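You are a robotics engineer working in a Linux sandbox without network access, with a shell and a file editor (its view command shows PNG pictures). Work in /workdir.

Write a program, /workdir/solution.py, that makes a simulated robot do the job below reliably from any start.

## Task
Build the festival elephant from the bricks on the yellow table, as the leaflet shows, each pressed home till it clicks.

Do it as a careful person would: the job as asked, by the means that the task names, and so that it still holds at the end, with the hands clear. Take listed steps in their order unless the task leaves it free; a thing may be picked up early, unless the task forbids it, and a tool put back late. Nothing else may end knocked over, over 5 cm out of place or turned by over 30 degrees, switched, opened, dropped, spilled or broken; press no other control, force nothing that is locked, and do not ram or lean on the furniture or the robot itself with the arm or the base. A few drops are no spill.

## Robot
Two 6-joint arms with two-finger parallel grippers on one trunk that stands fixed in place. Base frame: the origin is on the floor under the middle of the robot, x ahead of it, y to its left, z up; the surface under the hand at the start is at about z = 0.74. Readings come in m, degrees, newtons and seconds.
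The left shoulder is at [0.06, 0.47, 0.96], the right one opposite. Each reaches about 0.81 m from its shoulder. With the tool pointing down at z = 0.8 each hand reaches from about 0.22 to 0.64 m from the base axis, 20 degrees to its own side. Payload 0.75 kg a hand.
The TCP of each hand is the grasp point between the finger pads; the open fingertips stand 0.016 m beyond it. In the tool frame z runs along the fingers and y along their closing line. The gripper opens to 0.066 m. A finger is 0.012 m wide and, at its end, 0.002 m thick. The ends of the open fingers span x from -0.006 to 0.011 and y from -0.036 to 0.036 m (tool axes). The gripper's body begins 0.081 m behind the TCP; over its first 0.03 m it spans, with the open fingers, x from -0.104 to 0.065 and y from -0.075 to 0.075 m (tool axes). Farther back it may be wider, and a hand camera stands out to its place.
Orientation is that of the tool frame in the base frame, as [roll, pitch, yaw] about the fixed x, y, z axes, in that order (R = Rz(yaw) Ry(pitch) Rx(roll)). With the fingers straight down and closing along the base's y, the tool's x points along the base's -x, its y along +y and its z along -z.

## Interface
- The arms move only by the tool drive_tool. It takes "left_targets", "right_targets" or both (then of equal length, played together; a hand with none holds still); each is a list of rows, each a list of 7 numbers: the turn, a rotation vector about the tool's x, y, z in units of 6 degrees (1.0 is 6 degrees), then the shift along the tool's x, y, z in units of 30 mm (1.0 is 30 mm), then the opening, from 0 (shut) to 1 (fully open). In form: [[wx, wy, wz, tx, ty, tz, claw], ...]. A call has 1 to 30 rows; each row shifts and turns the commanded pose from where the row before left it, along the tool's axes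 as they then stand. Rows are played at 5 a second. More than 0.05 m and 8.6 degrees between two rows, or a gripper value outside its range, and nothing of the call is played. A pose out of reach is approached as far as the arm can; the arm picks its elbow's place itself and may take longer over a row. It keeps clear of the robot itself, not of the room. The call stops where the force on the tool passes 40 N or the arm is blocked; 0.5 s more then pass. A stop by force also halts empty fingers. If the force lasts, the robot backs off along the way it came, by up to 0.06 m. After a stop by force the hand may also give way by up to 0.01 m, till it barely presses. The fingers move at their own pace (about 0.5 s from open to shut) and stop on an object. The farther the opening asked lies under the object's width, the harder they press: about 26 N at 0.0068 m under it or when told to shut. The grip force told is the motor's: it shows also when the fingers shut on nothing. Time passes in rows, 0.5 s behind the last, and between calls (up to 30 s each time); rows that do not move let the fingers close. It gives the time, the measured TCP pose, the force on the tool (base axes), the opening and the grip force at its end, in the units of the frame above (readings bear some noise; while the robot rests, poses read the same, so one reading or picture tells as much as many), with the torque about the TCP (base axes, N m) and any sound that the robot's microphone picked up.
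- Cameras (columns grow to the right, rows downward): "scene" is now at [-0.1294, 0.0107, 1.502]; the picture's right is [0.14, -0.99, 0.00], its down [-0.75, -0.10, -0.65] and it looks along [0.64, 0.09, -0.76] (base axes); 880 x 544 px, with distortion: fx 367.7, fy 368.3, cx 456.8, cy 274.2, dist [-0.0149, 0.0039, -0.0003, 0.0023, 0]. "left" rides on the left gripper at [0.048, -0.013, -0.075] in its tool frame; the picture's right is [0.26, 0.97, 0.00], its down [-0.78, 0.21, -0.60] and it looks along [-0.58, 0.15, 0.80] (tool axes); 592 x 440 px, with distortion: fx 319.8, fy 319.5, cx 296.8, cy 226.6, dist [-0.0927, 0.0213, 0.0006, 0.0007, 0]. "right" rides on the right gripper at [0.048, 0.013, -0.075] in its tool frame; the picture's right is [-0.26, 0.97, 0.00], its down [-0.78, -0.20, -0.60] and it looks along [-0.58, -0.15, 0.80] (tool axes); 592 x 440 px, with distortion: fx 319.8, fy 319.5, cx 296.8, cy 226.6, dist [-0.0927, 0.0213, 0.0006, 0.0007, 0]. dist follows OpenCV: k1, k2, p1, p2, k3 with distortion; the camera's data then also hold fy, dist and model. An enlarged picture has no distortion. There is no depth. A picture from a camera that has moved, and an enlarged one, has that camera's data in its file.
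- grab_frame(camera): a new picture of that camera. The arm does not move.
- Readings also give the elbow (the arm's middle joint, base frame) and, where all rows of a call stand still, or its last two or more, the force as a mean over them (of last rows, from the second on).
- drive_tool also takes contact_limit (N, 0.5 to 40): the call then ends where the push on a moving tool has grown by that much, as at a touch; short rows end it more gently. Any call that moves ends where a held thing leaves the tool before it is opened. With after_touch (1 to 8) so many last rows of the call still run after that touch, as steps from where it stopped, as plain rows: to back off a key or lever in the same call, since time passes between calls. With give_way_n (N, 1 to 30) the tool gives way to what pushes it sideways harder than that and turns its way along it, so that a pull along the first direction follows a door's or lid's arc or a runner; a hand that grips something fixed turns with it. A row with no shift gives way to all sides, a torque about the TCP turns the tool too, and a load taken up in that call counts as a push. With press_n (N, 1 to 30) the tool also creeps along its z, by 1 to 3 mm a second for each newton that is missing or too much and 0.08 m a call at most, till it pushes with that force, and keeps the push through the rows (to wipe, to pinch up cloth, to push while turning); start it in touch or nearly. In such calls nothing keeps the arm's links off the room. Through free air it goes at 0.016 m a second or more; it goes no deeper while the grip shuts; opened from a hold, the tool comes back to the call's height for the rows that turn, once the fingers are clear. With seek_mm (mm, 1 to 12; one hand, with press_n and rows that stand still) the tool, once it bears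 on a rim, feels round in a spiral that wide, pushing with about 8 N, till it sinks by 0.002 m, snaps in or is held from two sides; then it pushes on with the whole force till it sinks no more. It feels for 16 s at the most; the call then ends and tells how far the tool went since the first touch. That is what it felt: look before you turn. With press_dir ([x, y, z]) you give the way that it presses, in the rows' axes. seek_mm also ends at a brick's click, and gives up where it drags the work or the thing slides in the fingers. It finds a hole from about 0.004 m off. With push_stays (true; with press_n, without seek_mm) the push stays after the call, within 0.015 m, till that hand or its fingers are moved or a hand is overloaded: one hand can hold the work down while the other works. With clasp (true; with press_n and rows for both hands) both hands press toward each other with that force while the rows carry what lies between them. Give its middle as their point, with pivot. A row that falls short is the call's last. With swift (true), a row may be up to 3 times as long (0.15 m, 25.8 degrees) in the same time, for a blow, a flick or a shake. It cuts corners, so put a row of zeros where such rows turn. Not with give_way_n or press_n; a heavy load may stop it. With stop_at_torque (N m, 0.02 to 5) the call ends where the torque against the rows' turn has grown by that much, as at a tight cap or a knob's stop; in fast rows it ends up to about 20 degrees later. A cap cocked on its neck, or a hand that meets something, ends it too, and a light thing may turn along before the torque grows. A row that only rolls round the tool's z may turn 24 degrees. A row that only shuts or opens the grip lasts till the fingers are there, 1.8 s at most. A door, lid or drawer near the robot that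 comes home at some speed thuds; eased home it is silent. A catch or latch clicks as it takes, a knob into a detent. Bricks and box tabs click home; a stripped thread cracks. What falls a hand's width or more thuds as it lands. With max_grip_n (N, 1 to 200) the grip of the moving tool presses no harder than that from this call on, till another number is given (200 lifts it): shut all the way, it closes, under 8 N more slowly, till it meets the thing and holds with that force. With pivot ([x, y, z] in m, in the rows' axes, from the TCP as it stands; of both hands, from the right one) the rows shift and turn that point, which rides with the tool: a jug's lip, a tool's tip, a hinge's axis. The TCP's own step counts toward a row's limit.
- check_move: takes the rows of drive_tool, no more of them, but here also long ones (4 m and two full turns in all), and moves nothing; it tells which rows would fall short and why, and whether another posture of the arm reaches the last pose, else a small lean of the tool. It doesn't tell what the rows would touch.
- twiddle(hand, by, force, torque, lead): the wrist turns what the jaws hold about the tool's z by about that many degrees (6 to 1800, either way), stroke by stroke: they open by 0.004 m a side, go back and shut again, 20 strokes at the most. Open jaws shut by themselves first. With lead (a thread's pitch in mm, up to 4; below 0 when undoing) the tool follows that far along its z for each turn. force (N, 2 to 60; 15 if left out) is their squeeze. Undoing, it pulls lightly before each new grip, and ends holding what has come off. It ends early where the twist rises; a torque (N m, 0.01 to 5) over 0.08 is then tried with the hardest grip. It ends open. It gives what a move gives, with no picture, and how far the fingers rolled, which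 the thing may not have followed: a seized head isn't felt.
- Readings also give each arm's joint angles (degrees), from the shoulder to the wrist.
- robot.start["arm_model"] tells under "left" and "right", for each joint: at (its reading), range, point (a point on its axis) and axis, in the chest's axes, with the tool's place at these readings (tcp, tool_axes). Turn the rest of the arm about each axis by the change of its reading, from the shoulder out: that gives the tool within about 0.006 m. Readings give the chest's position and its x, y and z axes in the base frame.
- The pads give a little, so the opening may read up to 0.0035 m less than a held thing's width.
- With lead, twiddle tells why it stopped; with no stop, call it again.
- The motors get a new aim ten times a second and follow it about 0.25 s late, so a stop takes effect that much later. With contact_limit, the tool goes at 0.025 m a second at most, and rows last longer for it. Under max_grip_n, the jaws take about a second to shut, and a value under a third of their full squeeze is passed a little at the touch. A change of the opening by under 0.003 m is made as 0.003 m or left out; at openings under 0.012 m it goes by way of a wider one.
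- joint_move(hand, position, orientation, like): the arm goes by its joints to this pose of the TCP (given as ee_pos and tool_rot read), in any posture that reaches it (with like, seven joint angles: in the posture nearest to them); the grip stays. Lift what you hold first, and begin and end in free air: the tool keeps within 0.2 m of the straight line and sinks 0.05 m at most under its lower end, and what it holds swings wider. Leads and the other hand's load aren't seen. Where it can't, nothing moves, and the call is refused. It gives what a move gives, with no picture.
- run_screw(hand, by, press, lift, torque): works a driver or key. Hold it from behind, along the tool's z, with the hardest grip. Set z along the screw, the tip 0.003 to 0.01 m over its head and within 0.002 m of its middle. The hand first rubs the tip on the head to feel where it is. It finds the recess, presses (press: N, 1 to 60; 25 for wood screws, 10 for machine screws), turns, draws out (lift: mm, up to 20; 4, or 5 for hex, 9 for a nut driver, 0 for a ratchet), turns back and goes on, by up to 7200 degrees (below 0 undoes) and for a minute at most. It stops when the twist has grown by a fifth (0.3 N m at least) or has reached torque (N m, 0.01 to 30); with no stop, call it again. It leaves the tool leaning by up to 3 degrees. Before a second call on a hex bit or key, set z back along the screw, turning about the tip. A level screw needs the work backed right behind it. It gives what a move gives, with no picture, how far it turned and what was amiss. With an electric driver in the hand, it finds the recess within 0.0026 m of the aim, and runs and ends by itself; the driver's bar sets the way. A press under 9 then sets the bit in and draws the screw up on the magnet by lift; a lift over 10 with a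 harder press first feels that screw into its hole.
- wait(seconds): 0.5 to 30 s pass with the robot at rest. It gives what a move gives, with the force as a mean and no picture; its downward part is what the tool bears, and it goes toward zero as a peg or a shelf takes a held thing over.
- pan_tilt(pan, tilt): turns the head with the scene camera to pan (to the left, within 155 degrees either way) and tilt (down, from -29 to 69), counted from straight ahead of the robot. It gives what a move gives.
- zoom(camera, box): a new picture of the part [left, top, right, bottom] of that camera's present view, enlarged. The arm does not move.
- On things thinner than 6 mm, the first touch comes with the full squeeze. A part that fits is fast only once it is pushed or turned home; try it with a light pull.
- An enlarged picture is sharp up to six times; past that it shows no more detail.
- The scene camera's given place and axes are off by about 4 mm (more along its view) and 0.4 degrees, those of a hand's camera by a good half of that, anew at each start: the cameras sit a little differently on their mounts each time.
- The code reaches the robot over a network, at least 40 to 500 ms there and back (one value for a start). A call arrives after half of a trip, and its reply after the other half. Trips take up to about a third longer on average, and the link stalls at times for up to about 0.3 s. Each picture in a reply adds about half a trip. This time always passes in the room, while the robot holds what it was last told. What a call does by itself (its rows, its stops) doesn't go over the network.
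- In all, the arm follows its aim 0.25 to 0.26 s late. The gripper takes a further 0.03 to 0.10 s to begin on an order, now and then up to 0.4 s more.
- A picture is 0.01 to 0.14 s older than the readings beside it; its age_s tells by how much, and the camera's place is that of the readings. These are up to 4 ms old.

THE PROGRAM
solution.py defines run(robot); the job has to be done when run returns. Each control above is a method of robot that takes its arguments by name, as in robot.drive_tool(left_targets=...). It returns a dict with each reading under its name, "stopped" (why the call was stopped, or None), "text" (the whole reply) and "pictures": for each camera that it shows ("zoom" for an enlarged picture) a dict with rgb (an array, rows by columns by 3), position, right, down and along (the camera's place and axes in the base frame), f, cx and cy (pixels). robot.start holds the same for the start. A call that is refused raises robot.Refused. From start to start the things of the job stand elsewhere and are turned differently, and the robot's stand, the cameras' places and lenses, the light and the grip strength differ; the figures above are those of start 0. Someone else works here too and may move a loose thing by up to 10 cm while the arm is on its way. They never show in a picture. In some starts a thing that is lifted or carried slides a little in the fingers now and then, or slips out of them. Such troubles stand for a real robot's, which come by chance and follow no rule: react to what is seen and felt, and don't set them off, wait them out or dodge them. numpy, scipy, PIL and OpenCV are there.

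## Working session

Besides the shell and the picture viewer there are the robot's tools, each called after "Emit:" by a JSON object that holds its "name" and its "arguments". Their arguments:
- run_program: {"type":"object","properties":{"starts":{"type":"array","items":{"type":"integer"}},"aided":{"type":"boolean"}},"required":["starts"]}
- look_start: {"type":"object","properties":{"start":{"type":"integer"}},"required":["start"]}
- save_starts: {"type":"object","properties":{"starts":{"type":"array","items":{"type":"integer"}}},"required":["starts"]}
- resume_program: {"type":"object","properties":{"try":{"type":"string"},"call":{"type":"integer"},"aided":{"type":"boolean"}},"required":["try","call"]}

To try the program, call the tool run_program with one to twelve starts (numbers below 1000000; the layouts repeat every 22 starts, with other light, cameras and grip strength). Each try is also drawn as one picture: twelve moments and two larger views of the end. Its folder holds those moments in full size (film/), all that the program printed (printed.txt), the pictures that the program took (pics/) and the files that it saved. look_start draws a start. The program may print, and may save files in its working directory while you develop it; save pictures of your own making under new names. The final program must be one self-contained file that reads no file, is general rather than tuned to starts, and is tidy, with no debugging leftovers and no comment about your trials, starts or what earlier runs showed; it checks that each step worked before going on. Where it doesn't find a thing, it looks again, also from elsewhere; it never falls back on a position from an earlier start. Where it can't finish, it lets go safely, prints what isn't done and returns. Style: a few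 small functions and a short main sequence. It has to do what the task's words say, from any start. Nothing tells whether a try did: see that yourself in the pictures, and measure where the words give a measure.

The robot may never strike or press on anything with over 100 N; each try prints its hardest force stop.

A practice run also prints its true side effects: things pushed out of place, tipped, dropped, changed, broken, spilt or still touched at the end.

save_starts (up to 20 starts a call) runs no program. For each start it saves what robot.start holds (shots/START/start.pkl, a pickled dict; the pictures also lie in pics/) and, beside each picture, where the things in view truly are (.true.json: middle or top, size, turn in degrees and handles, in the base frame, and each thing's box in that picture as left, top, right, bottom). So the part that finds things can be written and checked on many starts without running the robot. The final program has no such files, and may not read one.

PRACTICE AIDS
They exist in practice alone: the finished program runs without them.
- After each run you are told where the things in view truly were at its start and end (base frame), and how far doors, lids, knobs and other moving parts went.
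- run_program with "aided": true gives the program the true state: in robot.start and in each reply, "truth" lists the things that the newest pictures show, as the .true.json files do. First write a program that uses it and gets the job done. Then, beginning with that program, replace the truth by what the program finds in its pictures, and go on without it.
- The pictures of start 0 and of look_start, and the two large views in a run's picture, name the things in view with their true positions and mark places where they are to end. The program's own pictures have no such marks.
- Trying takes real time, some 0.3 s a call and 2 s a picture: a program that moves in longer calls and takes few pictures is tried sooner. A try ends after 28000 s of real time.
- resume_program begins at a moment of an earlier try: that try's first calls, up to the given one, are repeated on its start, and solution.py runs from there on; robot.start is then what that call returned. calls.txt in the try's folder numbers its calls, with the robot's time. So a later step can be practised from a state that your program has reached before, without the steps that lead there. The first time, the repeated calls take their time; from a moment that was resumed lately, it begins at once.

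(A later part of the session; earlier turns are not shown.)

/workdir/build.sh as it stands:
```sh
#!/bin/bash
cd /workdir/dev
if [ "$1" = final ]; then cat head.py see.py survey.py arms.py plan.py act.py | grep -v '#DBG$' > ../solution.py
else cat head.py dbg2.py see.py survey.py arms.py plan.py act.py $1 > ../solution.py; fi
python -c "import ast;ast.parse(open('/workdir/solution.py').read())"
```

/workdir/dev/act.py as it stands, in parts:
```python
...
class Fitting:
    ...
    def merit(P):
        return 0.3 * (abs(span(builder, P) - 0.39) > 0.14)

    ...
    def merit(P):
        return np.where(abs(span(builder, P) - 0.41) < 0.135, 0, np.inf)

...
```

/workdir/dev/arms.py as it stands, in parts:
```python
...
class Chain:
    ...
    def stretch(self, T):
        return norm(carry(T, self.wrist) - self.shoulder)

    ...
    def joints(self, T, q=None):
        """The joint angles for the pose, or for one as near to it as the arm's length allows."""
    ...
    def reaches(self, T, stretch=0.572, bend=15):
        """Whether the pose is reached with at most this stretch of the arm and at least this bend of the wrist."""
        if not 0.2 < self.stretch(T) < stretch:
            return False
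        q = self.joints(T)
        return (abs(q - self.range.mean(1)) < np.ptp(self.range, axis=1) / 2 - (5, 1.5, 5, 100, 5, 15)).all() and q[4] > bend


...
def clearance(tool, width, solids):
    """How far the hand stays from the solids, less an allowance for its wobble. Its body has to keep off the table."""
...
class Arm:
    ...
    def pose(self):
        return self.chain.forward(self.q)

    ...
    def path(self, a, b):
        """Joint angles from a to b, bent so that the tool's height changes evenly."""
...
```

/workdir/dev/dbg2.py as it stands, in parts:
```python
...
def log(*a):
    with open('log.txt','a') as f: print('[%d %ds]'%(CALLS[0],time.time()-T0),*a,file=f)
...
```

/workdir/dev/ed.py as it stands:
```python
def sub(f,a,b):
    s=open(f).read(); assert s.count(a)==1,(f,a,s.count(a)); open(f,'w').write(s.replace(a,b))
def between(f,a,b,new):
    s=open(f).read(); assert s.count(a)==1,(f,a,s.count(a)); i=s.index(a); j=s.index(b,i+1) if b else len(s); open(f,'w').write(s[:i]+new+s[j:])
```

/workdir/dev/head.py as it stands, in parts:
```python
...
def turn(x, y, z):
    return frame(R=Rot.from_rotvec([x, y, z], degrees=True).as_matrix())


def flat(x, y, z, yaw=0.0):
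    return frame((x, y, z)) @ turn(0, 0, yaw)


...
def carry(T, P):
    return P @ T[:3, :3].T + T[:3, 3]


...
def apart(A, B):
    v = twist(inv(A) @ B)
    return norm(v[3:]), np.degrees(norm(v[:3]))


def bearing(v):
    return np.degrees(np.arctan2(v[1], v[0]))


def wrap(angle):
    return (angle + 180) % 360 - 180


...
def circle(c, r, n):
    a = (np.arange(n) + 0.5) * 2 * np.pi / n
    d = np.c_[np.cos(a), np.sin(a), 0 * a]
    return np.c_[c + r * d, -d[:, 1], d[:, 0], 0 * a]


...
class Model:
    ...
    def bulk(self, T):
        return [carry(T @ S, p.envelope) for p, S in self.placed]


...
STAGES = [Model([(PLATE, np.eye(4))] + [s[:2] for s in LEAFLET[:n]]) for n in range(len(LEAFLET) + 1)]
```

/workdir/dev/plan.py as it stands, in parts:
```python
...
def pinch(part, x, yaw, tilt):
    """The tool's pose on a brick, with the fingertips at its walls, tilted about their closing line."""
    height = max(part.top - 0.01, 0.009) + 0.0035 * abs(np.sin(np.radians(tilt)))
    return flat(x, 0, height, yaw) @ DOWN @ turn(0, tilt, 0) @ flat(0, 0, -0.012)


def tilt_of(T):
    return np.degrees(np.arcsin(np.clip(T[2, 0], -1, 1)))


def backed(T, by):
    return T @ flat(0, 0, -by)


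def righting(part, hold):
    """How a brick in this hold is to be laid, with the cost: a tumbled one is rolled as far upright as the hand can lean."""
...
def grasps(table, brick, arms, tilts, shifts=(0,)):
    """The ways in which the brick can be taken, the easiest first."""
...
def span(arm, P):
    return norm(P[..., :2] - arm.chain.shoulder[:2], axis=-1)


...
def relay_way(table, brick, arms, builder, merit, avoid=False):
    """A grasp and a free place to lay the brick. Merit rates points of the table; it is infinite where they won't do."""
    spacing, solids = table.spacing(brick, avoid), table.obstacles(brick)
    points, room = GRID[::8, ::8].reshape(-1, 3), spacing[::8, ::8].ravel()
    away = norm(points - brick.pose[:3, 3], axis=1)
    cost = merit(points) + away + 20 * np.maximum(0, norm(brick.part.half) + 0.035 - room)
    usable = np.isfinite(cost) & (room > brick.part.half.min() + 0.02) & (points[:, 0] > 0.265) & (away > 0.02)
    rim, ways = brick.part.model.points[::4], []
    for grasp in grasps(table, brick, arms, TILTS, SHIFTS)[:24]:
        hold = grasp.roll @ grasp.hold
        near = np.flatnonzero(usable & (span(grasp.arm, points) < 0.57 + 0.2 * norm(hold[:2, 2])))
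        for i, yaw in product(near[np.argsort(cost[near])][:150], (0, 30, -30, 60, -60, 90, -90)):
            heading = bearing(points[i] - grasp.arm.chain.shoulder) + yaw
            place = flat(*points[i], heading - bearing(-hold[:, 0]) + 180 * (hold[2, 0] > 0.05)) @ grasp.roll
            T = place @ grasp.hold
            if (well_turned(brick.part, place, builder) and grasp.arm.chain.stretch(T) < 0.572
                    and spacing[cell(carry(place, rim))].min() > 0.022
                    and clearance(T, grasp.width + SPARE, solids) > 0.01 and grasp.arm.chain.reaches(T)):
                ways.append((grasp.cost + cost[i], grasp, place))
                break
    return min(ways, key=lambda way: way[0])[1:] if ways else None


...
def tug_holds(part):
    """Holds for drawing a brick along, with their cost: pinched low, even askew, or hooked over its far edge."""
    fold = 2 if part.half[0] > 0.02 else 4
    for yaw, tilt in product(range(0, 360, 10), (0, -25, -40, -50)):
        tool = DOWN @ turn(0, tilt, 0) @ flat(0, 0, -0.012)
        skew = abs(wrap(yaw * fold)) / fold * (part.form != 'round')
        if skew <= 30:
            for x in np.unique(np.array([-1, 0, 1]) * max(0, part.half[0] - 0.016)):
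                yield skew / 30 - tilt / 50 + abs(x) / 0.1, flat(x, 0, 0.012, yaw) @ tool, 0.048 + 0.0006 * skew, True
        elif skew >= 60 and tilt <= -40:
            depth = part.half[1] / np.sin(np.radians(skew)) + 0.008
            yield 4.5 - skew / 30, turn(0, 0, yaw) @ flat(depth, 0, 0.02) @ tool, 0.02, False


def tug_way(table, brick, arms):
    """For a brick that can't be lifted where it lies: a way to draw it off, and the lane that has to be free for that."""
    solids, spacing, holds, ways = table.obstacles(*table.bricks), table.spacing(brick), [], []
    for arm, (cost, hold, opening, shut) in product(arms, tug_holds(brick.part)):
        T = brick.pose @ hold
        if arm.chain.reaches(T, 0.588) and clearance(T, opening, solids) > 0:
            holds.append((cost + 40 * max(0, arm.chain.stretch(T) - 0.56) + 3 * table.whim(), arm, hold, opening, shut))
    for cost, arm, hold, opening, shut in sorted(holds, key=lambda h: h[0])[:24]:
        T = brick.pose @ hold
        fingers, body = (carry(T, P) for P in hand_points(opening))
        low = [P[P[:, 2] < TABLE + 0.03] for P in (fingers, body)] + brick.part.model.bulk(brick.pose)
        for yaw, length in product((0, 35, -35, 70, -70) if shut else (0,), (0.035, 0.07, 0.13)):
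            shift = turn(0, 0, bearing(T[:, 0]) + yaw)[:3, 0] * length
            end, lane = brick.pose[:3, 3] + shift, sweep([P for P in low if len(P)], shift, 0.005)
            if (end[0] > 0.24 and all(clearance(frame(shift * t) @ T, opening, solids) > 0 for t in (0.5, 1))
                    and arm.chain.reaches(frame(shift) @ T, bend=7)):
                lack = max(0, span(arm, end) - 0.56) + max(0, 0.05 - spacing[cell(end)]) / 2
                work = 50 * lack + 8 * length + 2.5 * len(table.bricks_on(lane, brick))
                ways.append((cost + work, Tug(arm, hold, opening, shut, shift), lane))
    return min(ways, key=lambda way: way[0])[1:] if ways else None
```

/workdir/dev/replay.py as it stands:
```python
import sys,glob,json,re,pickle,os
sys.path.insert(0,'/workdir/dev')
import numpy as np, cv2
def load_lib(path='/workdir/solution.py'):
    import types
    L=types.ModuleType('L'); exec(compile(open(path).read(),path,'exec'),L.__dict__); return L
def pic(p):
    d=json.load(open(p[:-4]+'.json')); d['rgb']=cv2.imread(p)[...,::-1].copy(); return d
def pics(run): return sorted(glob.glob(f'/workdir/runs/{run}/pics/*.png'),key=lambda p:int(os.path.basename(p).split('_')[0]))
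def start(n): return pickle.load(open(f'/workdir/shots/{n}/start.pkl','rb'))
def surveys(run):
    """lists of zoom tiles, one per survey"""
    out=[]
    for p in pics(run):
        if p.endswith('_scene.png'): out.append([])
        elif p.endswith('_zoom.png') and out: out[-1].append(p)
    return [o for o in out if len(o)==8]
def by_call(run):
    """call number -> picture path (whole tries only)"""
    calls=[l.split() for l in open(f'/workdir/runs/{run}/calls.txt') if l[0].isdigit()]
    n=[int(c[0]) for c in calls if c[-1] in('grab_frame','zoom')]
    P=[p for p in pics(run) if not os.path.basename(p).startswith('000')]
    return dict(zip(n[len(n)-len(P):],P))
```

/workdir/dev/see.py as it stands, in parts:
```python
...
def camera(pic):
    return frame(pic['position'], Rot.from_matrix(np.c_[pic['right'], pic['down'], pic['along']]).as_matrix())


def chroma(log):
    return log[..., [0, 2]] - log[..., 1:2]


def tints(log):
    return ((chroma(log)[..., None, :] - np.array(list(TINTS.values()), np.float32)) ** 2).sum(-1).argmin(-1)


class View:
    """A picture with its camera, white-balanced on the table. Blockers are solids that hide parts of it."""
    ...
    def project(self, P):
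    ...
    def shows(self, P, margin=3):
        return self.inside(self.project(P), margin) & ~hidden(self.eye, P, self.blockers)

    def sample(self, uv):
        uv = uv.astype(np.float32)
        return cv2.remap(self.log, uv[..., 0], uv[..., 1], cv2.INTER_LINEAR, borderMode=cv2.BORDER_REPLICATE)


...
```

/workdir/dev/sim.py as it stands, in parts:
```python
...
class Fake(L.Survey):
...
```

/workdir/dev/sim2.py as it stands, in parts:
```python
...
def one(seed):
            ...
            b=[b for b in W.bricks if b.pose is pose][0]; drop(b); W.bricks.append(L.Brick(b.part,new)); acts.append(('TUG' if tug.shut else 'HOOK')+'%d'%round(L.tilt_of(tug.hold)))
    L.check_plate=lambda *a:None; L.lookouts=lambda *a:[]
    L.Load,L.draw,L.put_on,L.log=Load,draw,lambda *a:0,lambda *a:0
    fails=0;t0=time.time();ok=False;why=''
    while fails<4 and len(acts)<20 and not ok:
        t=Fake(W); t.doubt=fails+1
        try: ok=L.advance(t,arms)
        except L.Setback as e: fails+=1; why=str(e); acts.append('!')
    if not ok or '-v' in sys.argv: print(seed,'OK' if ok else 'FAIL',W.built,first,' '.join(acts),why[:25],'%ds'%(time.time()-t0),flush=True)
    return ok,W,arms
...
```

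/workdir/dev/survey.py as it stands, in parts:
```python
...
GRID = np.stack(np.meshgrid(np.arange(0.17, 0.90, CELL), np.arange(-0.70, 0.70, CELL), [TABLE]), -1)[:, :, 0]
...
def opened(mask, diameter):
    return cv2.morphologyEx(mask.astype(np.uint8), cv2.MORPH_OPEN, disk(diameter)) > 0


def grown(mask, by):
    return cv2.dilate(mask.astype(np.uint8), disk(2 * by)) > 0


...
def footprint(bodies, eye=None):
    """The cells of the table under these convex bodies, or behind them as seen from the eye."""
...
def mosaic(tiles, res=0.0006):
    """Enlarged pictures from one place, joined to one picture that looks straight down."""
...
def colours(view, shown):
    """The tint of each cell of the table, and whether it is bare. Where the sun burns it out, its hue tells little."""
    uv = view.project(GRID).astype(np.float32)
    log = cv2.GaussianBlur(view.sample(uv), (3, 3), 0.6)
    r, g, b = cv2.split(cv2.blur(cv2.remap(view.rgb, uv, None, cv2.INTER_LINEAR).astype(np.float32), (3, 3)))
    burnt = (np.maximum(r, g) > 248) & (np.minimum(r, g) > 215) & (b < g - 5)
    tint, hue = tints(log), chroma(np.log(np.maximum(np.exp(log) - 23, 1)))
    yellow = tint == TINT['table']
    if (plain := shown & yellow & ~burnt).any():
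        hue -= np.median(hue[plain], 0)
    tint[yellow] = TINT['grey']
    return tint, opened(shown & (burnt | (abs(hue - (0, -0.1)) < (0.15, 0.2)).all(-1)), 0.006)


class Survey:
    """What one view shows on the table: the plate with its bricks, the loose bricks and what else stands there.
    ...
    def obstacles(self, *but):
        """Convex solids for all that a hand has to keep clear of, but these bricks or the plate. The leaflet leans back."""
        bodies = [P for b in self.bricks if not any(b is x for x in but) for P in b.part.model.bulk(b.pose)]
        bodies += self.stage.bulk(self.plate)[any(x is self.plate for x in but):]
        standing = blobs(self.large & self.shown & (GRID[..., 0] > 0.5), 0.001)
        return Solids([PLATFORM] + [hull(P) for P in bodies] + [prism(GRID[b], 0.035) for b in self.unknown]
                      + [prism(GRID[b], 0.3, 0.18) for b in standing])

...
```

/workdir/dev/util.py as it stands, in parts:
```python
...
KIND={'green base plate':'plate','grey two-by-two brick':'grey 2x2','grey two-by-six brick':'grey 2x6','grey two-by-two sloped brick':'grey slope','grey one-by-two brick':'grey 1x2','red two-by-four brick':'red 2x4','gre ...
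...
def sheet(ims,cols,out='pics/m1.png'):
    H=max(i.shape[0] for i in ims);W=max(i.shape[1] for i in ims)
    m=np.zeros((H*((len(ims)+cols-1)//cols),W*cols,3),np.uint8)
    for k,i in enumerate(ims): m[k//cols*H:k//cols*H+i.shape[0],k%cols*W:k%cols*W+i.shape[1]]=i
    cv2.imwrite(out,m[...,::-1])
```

```bash
cd /workdir/dev && cat > t63.py <<'E'
from replay import *
from util import KIND,sheet
L=load_lib(); PARTS={s.part.name:s.part for s in L.LEAFLET}
data={}
for d in sorted(glob.glob('/workdir/shots/*'),key=lambda d:int(d.split('/')[-1])):
    n=int(d.split('/')[-1])
    if not os.path.exists(d+'/pics/000_scene.true.json'): continue
    v=L.View(start(n)['pictures']['scene'],[L.PLATFORM]); th=json.load(open(d+'/pics/000_scene.true.json'))['things']
    allb=[];grey=[];leaf=None
    for t in th:
        T=L.flat(*t['centre'][:2],L.TABLE,t['yaw'])
        if 'plate' in t['name']: allb+=L.STAGES[0].bulk(T)
        elif t['name'] in KIND:
            p=PARTS[KIND[t['name']]]; allb+=p.model.bulk(T)
            if p.colour=='grey': grey.append(L.footprint(p.model.bulk(T),v.eye))
    data[n]=(v,L.footprint(allb,v.eye),grey)
def evaluate(colours,show=0):
    bad=[];lost=[];ims=[]
    for n,(v,things,grey) in data.items():
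        shown=v.shows(L.GRID)&(L.GRID[...,0]<0.86); tint,bare=colours(v,shown)
        rgb=cv2.remap(v.rgb,v.project(L.GRID).astype(np.float32),None,cv2.INTER_LINEAR)
        xmax=L.GRID[things][:,0].max()
        zone=shown&(abs(L.GRID[...,1])<0.6)&(L.GRID[...,0]<xmax)&~L.grown(things,0.012)&~L.grown(rgb.max(-1)<90,0.02)&(rgb[...,1]>np.median(rgb[bare][:,1]))
        a=L.opened(zone&~bare,0.01).sum()*0.04
        if a>3: bad.append((n,round(a))); m=rgb.copy(); m[L.opened(zone&~bare,0.01)]=(0,255,255); ims+=[x.transpose(1,0,2)[::-1,::-1] for x in (rgb,m)]
        for g in grey:
            g=~L.grown(~g,0.004)&shown
            if g.sum()>30 and bare[g].mean()>0.4: lost.append((n,round(bare[g].mean(),2)))
    print(len(data),'bright non-bare cm2',bad,'\n grey lost',lost)
    if show and ims: sheet(ims[:24],4,'../pics/m1.png')
if __name__=='__main__': evaluate(L.colours,1)
E
time python t63.py; cat /tmp/s2a.txt
```

```text
106 bright non-bare cm2 [(9, 63), (89, 490), (223, 1856), (244, 17), (251, 14), (257, 5), (258, 8), (266, 122), (278, 809), (280, 315), (294, 567), (299, 495)] 
 grey lost [(0, np.float64(0.46)), (0, np.float64(0.46)), (0, np.float64(0.48)), (0, np.float64(0.41)), (0, np.float64(0.5)), (0, np.float64(0.42)), (2, np.float64(0.47)), (2, np.float64(0.47)), (2, np.float64(0.56)), (2, np.float64(0.43)), (5, np.float64(0.6)), (5, np.float64(0.43)), (5, np.float64(0.64)), (14, np.float64(0.41)), (14, np.float64(0.46)), (14, np.float64(0.54)), (14, np.float64(0.46)), (17, np.float64(0.42)), (17, np.float64(0.43)), (17, np.float64(0.56)), (17, np.float64(0.63)), (17, np.float64(0.43)), (17, np.float64(0.47)), (223, np.float64(0.48)), (223, np.float64(0.48)), (232, np.float64(0.48)), (232, np.float64(0.52)), (237, np.float64(0.43)), (238, np.float64(0.87)), (242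, np.float64(0.48)), (242, np.float64(0.47)), (244, np.float64(0.62)), (244, np.float64(0.64)), (244, np.float64(0.59)), (244, np.float64(0.74)), (244, np.float64(0.8)), (244, np.float64(0.6)), (246, np.float64(0.44)), (248, np.float64(0.4)), (248, np.float64(0.54)), (248, np.float64(0.47)), (249, np.float64(0.49)), (249, np.float64(0.53)), (251, np.float64(0.57)), (251, np.float64(0.44)), (251, np.float64(0.67)), (251, np.float64(0.43)), (251, np.float64(0.43)), (256, np.float64(0.55)), (256, np.float64(0.5)), (256, np.float64(0.49)), (256, np.float64(0.63)), (256, np.float64(0.48)), (257, np.float64(0.5)), (257, np.float64(0.48)), (264, np.float64(0.43)), (264, np.float64(0.41)), (264, np.float64(0.53)), (264, np.float64(0.41)), (266, np.float64(0.57)), (266, np.float64(0.49)), (269, np.float64(0.4)), (275, np.float64(0.58)), (275, np.float64(0.45)), (287, np.float64(0.48)), (287, np.float64(0.45)), (287, np.float64(0.42)), (288, np.float64(0.44)), (288, np.float64(0.43)), (289, np.float64(0.41)), (289, np.float64(0.4)), (291, np.float64(0.55)), (293, np.float64(0.57)), (293, np.float64(0.45)), (298, np.float64(0.55)), (298, np.float64(0.6)), (299, np.float64(0.45)), (299, np.float64(0.5)), (299, np.float64(0.67))]
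25 FAIL 1 ('grey 2x2', array([0., 0., 1.]), array([ 0.191, -0.307]), -3, 'rel', array([-0.278,  0.495])) ! ! ! ! no way is found to take t 2s
real	0m30.713s
user	0m25.726s
sys	0m3.149s
```

View /workdir/pics/m1.png

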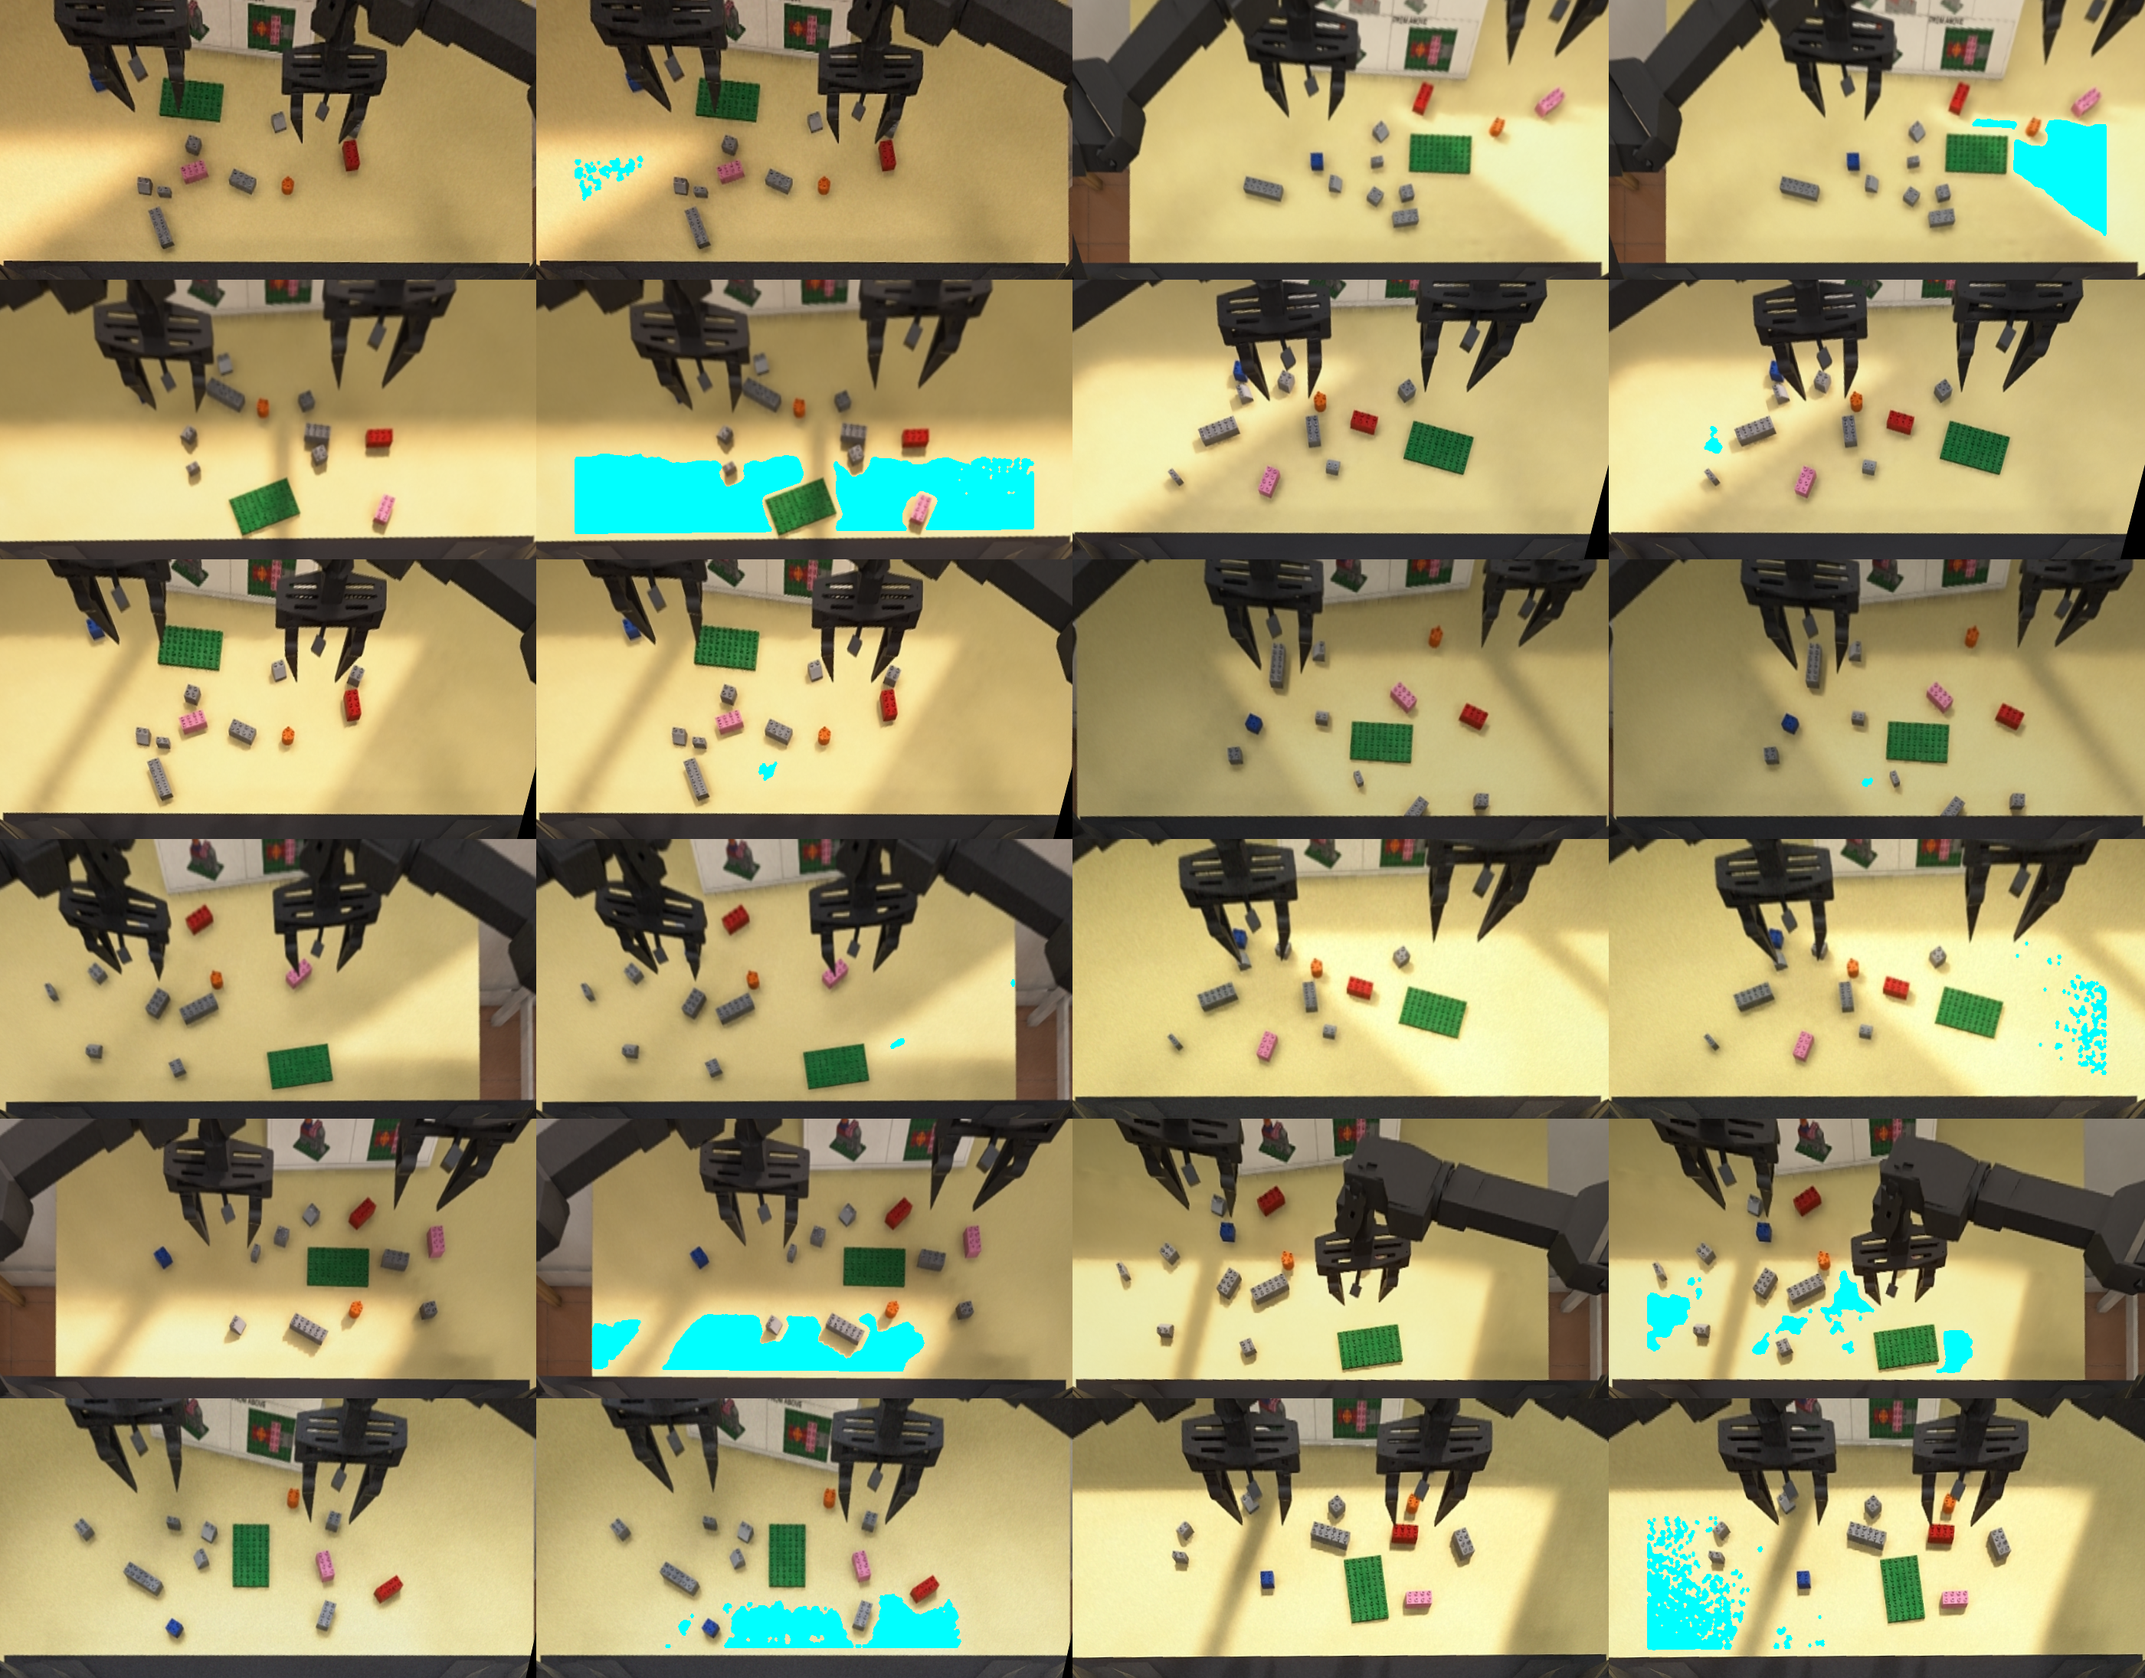

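```bash
cd /workdir/dev && cat > t64.py <<'E'
from t63 import *
def feats(v):
    uv=v.project(L.GRID).astype(np.float32); log=cv2.GaussianBlur(v.sample(uv),(3,3),0.6); hue=L.chroma(np.log(np.maximum(np.exp(log)-23,1)))
    rgb=cv2.blur(cv2.remap(v.rgb,uv,None,cv2.INTER_LINEAR).astype(np.float32),(3,3)); shown=v.shows(L.GRID)&(L.GRID[...,0]<0.86)
    plain=shown&(L.tints(log)==0)&(rgb.max(-1)<225); hue-=np.median(hue[plain],0)
    return rgb,hue,shown,plain
rng=np.random.default_rng(0); canv=[np.full((600,700,3),255,np.uint8) for _ in range(3)]
def plot(c,rgb,hue,m,col,n):
    i=np.argwhere(m); 
    if not len(i): return
    i=i[rng.integers(len(i),size=n)]; x=rgb[i[:,0],i[:,1],1]; h=hue[i[:,0],i[:,1]]
    for a,b in zip(x,h[:,1]): cv2.circle(canv[c],(int((a-80)*3.9),int(450-b*600)),1,col,-1)
    if c==1:
        for a,b,g in zip(h[:,0],h[:,1],x):
            if g>200: cv2.circle(canv[2],(int(350+a*1200),int(450-b*600)),1,col,-1)
for n,(v,things,grey) in data.items():
    rgb,hue,shown,plain=feats(v)
    zone=shown&(abs(L.GRID[...,1])<0.55)&(L.GRID[...,0]<L.GRID[things][:,0].max())&(L.GRID[...,0]>0.24)&~L.grown(things,0.012)&~L.grown(rgb.max(-1)<90,0.02)
    plot(0,rgb,hue,zone,(200,160,0),150)
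mos={}
for d in sorted(glob.glob('/workdir/runs/0[34]*')):
    run=d.split('/')[-1]; s=surveys(run)
    if not s or run.split('_')[1] in mos or not os.path.exists(d+'/log.txt') or 'SURVEY 0' not in open(d+'/log.txt').readline(): continue
    v=L.mosaic([pic(p) for p in s[0]]); L.log=lambda *a:0; S=L.Survey(v,0); mos[run.split('_')[1]]=run; rgb,hue,shown,plain=feats(v)
    things=L.footprint([P for b in S.bricks for P in b.part.model.bulk(b.pose)]+S.stage.bulk(S.plate),v.eye)
    grey=L.footprint([L.carry(b.pose,b.part.corners[b.part.corners[:,2]>0.005]) for b in S.bricks if b.part.colour=='grey'],v.eye)
    zone=shown&(abs(L.GRID[...,1])<0.55)&(L.GRID[...,0]<L.GRID[things][:,0].max())&(L.GRID[...,0]>0.24)&~L.grown(things,0.008)
    plot(1,rgb,hue,zone,(200,160,0),500); plot(1,rgb,hue,~L.grown(~grey,0.003),(0,0,255),200); plot(1,rgb,hue,~L.grown(~S.large,0.01)&(L.GRID[...,0]>0.6)&(abs(L.GRID[...,1])<0.45)&shown&(rgb.min(-1)>120),(255,0,0),100)
for c in canv:
    for y in np.arange(-0.2,0.75,0.1): cv2.line(c,(0,int(450-y*600)),(700,int(450-y*600)),(0,0,0) if abs(y)<.01 else (190,190,190),1)
for c in canv[:2]:
    for x in (100,150,200,225,250): cv2.line(c,(int((x-80)*3.9),0),(int((x-80)*3.9),600),(190,190,190),1)
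sheet(canv,3,'../pics/m1.png'); print(mos.values())
E
time python t64.py; cat /tmp/s2a.txt
```

```text
dict_values(['037_start26', '037_start4', '038_start25', '038_start3', '038_start48', '039_start10', '039_start12', '039_start13', '039_start14', '039_start15', '039_start16', '039_start17', '039_start19', '039_start9', '040_start100', '040_start101', '040_start105', '040_start88', '040_start89', '040_start90', '040_start93', '040_start96', '045_start223', '045_start237', '045_start247', '045_start251', '045_start290', '045_start298', '045_start304'])
25 FAIL 1 ('grey 2x2', array([0., 0., 1.]), array([ 0.191, -0.307]), -3, 'rel', array([-0.278,  0.495])) ! ! ! ! no way is found to take t 2s
50 FAIL 8 ('tumbled grey slope', array([-1.,  0., -1.]), array([ 0.459, -0.237]), 23, 'rel', array([0.117, 0.006])) rr0* rr0* rr0* rr0* rr0* rr0* rr0* rr0* rr0* rr0* rr0* rr0* rr0* rr0* rr0* rr0* rr0* rr0* rr0* rr0*  7s
ok 58 of 60
real	3m14.077s
user	3m20.803s
sys	0m3.525s
```

View /workdir/pics/m1.png

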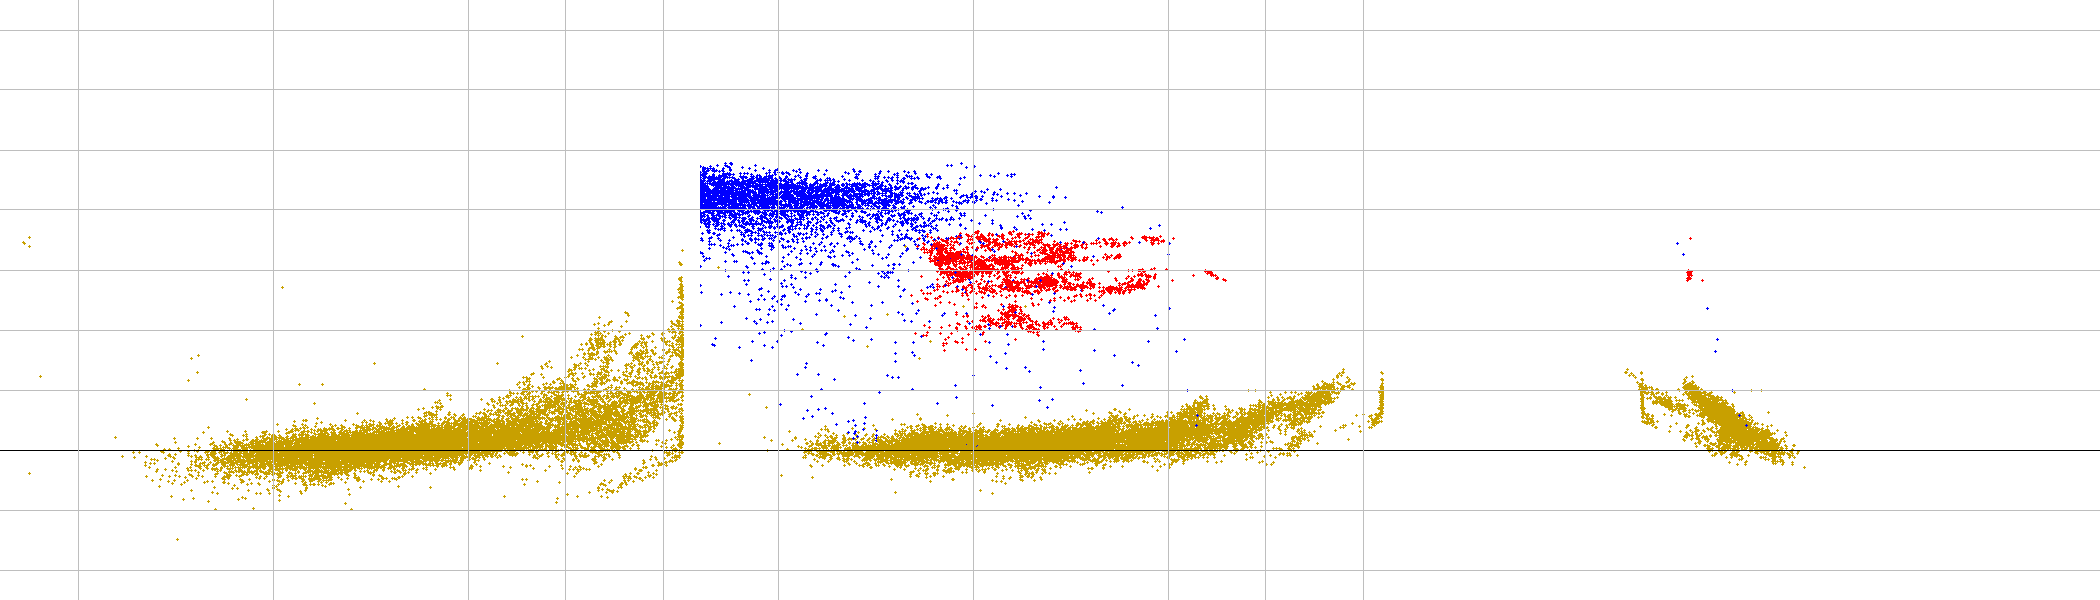

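```bash
cd /workdir/dev && python - <<'E'
from ed import *
sub('survey.py','''    return tint, opened(shown & (burnt | (abs(hue - (0, -0.1)) < (0.15, 0.2)).all(-1)), 0.006)''','''    glare = np.maximum(g - 180, 0)[..., None] / 300
    return tint, opened(shown & (burnt | (abs(hue - (0, -0.1)) < glare + (0.15, 0.2)).all(-1)), 0.006)''')
sub('survey.py','Where the sun burns it out, its hue tells little.','In the sun it pales, or is burnt out.')
E
../build.sh; python t63.py | cut -c1-200
(OMP_NUM_THREADS=1 timeout 570 python sim2.py 60 160 > /tmp/s2a.txt 2>&1 &) ; OMP_NUM_THREADS=1 timeout 500 python sim2.py 160 260; cat /tmp/s2a.txt
```

```text
106 bright non-bare cm2 [] 
 grey lost [(0, np.float64(0.46)), (0, np.float64(0.46)), (0, np.float64(0.48)), (0, np.float64(0.41)), (0, np.float64(0.5)), (0, np.float64(0.42)), (2, np.float64(0.47)), (2, np.float64(0.47)), (2, n
234 FAIL 8 ('tumbled grey slope', array([-1.,  0.,  0.]), array([0.203, 0.352]), 62, 'rel', array([0.194, 0.15 ])) rl0 ! ! ! ! no way is found to take t 2s
254 FAIL 4 ('tumbled grey 1x2', array([ 0., -0., -1.]), array([ 0.281, -0.306]), -51, 'rel', array([-0.102,  0.024])) rr0* rr84* rr0* rr0* rr0* rr0* rr0* rr0* rr0* rr0* rr0* rr0* rr0* rr0* rr0* rr0* rr0* rr0* rr0* rr0*  21s
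ok 98 of 100
96 FAIL 8 ('tumbled grey slope', array([-1.,  0., -1.]), array([ 0.425, -0.188]), 33, 'rel', array([ 0.036, -0.114])) rr0* rr0* rr0* rr0* rr0* rr0* rr0* rr0* rr0* rr0* rr0* rr0* rr0* rr0* rr0* rr0* rr0* rr0* rr0* rr0*  6s
115 FAIL 7 ('tumbled pink 2x4', array([ 0., -0., -1.]), array([ 0.19 , -0.382]), -135, 'rel', array([-0.041, -0.284])) rr0 ! ! ! ! no way is found to take t 4s
ok 98 of 100
```

```bash
cd /workdir/dev && cat > t65.py <<'E'
from sim2 import *
for seed in (50,96,254):
    ok,W,arms=one(seed); t=Fake(W); b=[b for b in W.bricks if b.part.form=='tumbled'][0]
    print(b.part.name,b.part.rest[:3,2].round(2),b.pose[:2,3],L.bearing(b.pose[:,0]),'rel',(L.inv(W.plate)@b.pose)[:2,3],'plate',W.plate[:2,3],[round(L.span(a,b.pose[:3,3]),3) for a in arms],[round(L.bearing(b.pose[:3,3]-a.chain.shoulder)) for a in arms])
    S=t.obstacles(b)
    for yaw,tilt in L.product(range(0,360,90),L.TILTS+(38,-48)):
        hold=L.pinch(b.part,0,yaw,tilt); c,roll=L.righting(b.part,hold); T=b.pose@hold; w=2*b.part.half[int(yaw%180==0)]
        if c<6: print('  ',yaw,tilt,round(c,1),round(L.clearance(T,w+L.SPARE,S),4),round(L.clearance(L.backed(T,.06),L.OPEN,S),4),[(a.chain.reaches(T),round(a.chain.stretch(T),3),round(a.chain.joints(T)[4])) for a in arms])
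E
python t65.py
```

```text
50 FAIL 8 ('tumbled grey slope', array([-1.,  0., -1.]), array([ 0.459, -0.237]), 23, 'rel', array([0.117, 0.006])) rr0* rr0* rr0* rr0* rr0* rr0* rr0* rr0* rr0* rr0* rr0* rr0* rr0* rr0* rr0* rr0* rr0* rr0* rr0* rr0*  6s
tumbled grey slope [-0.66  0.   -0.75] [ 0.472 -0.365] 14.382486212747654 rel [ 0.151 -0.117] plate [ 0.342 -0.224] [np.float64(0.93), np.float64(0.425)] [-64, 14]
   0 -37 0.7 0.0389 0.0571 [(False, np.float64(0.913), 77), (np.False_, np.float64(0.3), -15)]
   0 -48 0.0 0.0367 0.0608 [(False, np.float64(0.913), 79), (np.False_, np.float64(0.274), -35)]
   180 30 0.3 0.0359 0.0569 [(False, np.float64(0.915), 77), (np.False_, np.float64(0.32), -3)]
   180 38 0.0 0.0393 0.0568 [(False, np.float64(0.913), 77), (np.False_, np.float64(0.297), -17)]
96 FAIL 8 ('tumbled grey slope', array([-1.,  0., -1.]), array([ 0.425, -0.188]), 33, 'rel', array([ 0.036, -0.114])) rr0* rr0* rr0* rr0* rr0* rr0* rr0* rr0* rr0* rr0* rr0* rr0* rr0* rr0* rr0* rr0* rr0* rr0* rr0* rr0*  7s
tumbled grey slope [-0.66  0.   -0.75] [ 0.462 -0.123] 41.01015611865484 rel [ 0.004 -0.181] plate [ 0.454 -0.304] [np.float64(0.716), np.float64(0.531)] [-56, 41]
   0 -37 0.7 0.0259 0.0324 [(False, np.float64(0.743), 89), (np.False_, np.float64(0.405), 0)]
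   0 -48 0.0 0.0171 0.0112 [(False, np.float64(0.754), 93), (np.False_, np.float64(0.378), -19)]
   180 30 0.3 0.0314 0.0476 [(False, np.float64(0.737), 87), (np.False_, np.float64(0.425), 11)]
   180 38 0.0 0.0179 0.0302 [(False, np.float64(0.744), 89), (np.False_, np.float64(0.402), -2)]
254 FAIL 4 ('tumbled grey 1x2', array([ 0., -0., -1.]), array([ 0.281, -0.306]), -51, 'rel', array([-0.102,  0.024])) rr0* rr84* rr0* rr0* rr0* rr0* rr0* rr0* rr0* rr0* rr0* rr0* rr0* rr0* rr0* rr0* rr0* rr0* rr0* rr0*  18s
tumbled grey 1x2 [-1.  0.  0.] [ 0.44  -0.398] -19.03470754091711 rel [-0.117 -0.16 ] plate [ 0.346 -0.224] [np.float64(0.948), np.float64(0.387)] [-66, 11]
   0 -37 0.7 0.0307 0.052 [(False, np.float64(0.867), 58), (np.False_, np.float64(0.286), 26)]
   0 -48 0.0 0.0188 0.0302 [(False, np.float64(0.852), 54), (np.False_, np.float64(0.271), 41)]
   180 30 0.7 0.0375 0.0623 [(False, np.float64(0.88), 61), (np.False_, np.float64(0.301), 19)]
   180 38 0.3 0.0259 0.0469 [(False, np.float64(0.866), 57), (np.False_, np.float64(0.284), 27)]
```

```bash
cd /workdir/dev && python - <<'E'
from ed import *
between('plan.py','    angle = abs(wrap(bearing(place[:, 0])','def relay_way(','''    across = abs(np.sin(np.radians(bearing(place[:, 0]) - bearing(place[:3, 3] - builder.chain.shoulder))))
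    if part.form == 'tumbled':  # the wrist rolls best to the side
        return place[2, 2] < 0.99 or (across < 0.6 if abs(part.rest[1, 2]) > 0.5 else across > 0.8)
    return part.period < 360 or across > 0.47


''')
E
../build.sh; cat > t66.py <<'E'
from sim2 import *
for seed in (50,96,254): one(seed)
for seed in (25,234,115):
    ok,W,arms=one(seed); t=Fake(W); b=W.bricks[-1] if W.bricks[-1].pose[0,3]<0.22 else [b for b in W.bricks if b.pose[0,3]<0.22][0]
    S=t.obstacles(*t.bricks); r=[]
    for arm,(cost,hold,opening,shut) in L.product(arms,L.tug_holds(b.part)):
        T=b.pose@hold; c=L.clearance(T,opening,S)
        if c>-0.004: r.append((round(c,4),arm.hand,round(L.tilt_of(hold)),round(L.bearing(T[:,2])),shut,bool(arm.chain.reaches(T,0.588)),round(arm.chain.stretch(T),3),arm.chain.joints(T).round()))
    r=[x for x in r if x[6]<0.59]; print(len(r),[round(L.span(a,b.pose[:3,3]),3) for a in arms])
    for x in sorted(r,key=lambda x:-x[0])[:5]: print('   ',*x)
print(arms[0].chain.range.T)
E
python t66.py -v
```

```text
50 OK 8 ('tumbled grey slope', array([-1.,  0., -1.]), array([ 0.459, -0.237]), 23, 'rel', array([0.117, 0.006])) rr0* rr89*  0s
96 OK 8 ('tumbled grey slope', array([-1.,  0., -1.]), array([ 0.425, -0.188]), 33, 'rel', array([ 0.036, -0.114])) rr0* rr0* rr0* rr0* rr0* rr0* rr0* rr0* rr84*  2s
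254 OK 4 ('tumbled grey 1x2', array([ 0., -0., -1.]), array([ 0.281, -0.306]), -51, 'rel', array([-0.102,  0.024])) rr0* rr89* rr70*  2s
25 FAIL 1 ('grey 2x2', array([0., 0., 1.]), array([ 0.191, -0.307]), -3, 'rel', array([-0.278,  0.495])) ! ! ! ! no way is found to take t 1s
8 [np.float64(0.788), np.float64(0.209)]
    0.0057 right -50 177 True False 0.339 [  28.   36.  123.   25.   68. -169.]
    0.0031 right -50 -173 True False 0.352 [  32.   37.  120.   20.   71. -170.]
    0.0019 right -40 177 True False 0.312 [  30.   29.  129.   24.   59. -166.]
    -0.0005 right -50 167 True False 0.323 [  24.   35.  127.   30.   65. -168.]
    -0.0006 right -40 -173 True False 0.324 [  34.   30.  127.   20.   61. -168.]
234 FAIL 8 ('tumbled grey slope', array([-1.,  0.,  0.]), array([0.203, 0.352]), 62, 'rel', array([0.194, 0.15 ])) rr0 ! ! ! ! no way is found to take t 2s
13 [np.float64(0.185), np.float64(0.834)]
    0.0127 left -50 -178 True False 0.332 [  20.   35.  125.   18.   69. -172.]
    0.0102 left -40 -178 True False 0.304 [  22.   29.  131.   18.   59. -170.]
    0.0095 left -50 172 True False 0.342 [  25.   36.  123.   14.   71. -174.]
    0.0071 left -25 -178 True False 0.259 [  26.   19.  141.   17.   44. -166.]
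    0.007 left -40 172 True False 0.313 [  26.   29.  129.   13.   61. -172.]
115 FAIL 7 ('tumbled pink 2x4', array([ 0., -0., -1.]), array([ 0.19 , -0.382]), -135, 'rel', array([-0.041, -0.284])) rr0 ! ! ! ! no way is found to take t 2s
7 [np.float64(0.862), np.float64(0.157)]
    0.0062 right -50 -165 True False 0.338 [  25.   36.  123.    8.   70. -176.]
    0.0027 right -40 -165 True False 0.308 [  26.   29.  130.    8.   61. -176.]
    0.0005 right -50 -155 True False 0.341 [  30.   36.  123.    4.   71. -178.]
    -0.0011 right -50 -165 True False 0.323 [  24.   35.  127.    8.   68. -177.]
    -0.0013 right -40 -155 True False 0.311 [  31.   29.  129.    4.   61. -178.]
[[-175. -104.    2. -175. -105. -175.]
 [ 175.   70.  178.  175.  126.  175.]]
```

```bash
cd /workdir/dev && python - <<'E'
from ed import *
sub('plan.py','product(range(0, 360, 10), (0, -25, -40, -50))','product(range(0, 360, 10), (0, -25, -40, -50, 38))')
sub('plan.py','yield skew / 30 - tilt / 50 + abs(x) / 0.1,','yield skew / 30 + abs(tilt) / 50 + abs(x) / 0.1,')
sub('plan.py','shift = turn(0, 0, bearing(T[:, 0]) + yaw)[:3, 0] * length','shift = turn(0, 0, leaning(T) + yaw)[:3, 0] * length')
sub('plan.py','heading - bearing(-hold[:, 0]) + 180 * (hold[2, 0] > 0.05))','heading - leaning(hold) + 180)')
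sub('plan.py','def backed(T, by):','''def leaning(T):
    """The bearing to which the hand leans; for an upright hand, that of its camera."""
    return bearing(T[:, 0]) + 180 * (tilt_of(T) > 3)


def backed(T, by):''')
E
../build.sh; cat > t66.py <<'E'
from sim2 import *
for seed in (25,234,115): one(seed)
ow=L.relay_way
def rw(t,b,*a):
    w=ow(t,b,*a); print(b.pose[:2,3],round(L.bearing(b.pose[:,0])),(L.inv(t.plate)@b.pose)[:2,3],[(round(g.cost,1),round(L.apart(g.roll,np.eye(4))[1]),round(L.tilt_of(g.hold))) for g in L.grasps(t,b,a[0],L.TILTS)][:4]); return w
L.relay_way=rw; one(96)
E
python t66.py -v
```

```text
25 OK 1 ('grey 2x2', array([0., 0., 1.]), array([ 0.191, -0.307]), -3, 'rel', array([-0.278,  0.495])) TUG38 rr0*  1s
234 OK 8 ('tumbled grey slope', array([-1.,  0.,  0.]), array([0.203, 0.352]), 62, 'rel', array([0.194, 0.15 ])) TUG38 rl55*  1s
115 OK 7 ('tumbled pink 2x4', array([ 0., -0., -1.]), array([ 0.19 , -0.382]), -135, 'rel', array([-0.041, -0.284])) TUG38 rr89* rr84*  3s
[ 0.425 -0.188] 33 [ 0.036 -0.114] [(np.float64(6.4), 0, 0), (np.float64(6.6), 0, 10), (np.float64(6.9), 0, 20), (np.float64(7.0), 0, -10)]
[ 0.412 -0.173] 100 [ 0.05  -0.128] [(np.float64(6.2), 0, 0), (np.float64(6.4), 0, 0), (np.float64(6.6), 0, -10), (np.float64(6.7), 0, 10)]
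[ 0.424 -0.187] 98 [ 0.037 -0.115] [(np.float64(6.5), 0, 0), (np.float64(6.5), 0, 10), (np.float64(6.5), 0, 0), (np.float64(6.8), 0, 20)]
[ 0.411 -0.172] 160 [ 0.051 -0.129] [(np.float64(2.7), 90, -48), (np.float64(6.4), 0, 0), (np.float64(6.5), 0, 0), (np.float64(6.7), 0, -10)]
96 OK 8 ('tumbled grey slope', array([-1.,  0., -1.]), array([ 0.425, -0.188]), 33, 'rel', array([ 0.036, -0.114])) rr0* rr0* rr0* rr89*  1s
```

```bash
cd /workdir/dev && python - <<'E'
from ed import *
sub('plan.py','''    cost = merit(points) + away + 20 * np.maximum(0, norm(brick.part.half) + 0.035 - room)
''','''    ample = norm(brick.part.half) + (0.11 if brick.part.form == 'tumbled' else 0.035)
    cost = merit(points) + away + 20 * np.maximum(0, ample - room)
''')
E
../build.sh; sed -i "s/if not ok or '-v' in sys.argv/if not ok or len(acts)>6 or '-v' in sys.argv/" sim2.py; (OMP_NUM_THREADS=1 timeout 570 python sim2.py 0 170 > /tmp/s2a.txt 2>&1 &) ; OMP_NUM_THREADS=1 timeout 570 python sim2.py 170 340; cat /tmp/s2a.txt
```

```text
ok 170 of 170
ok 170 of 170
```

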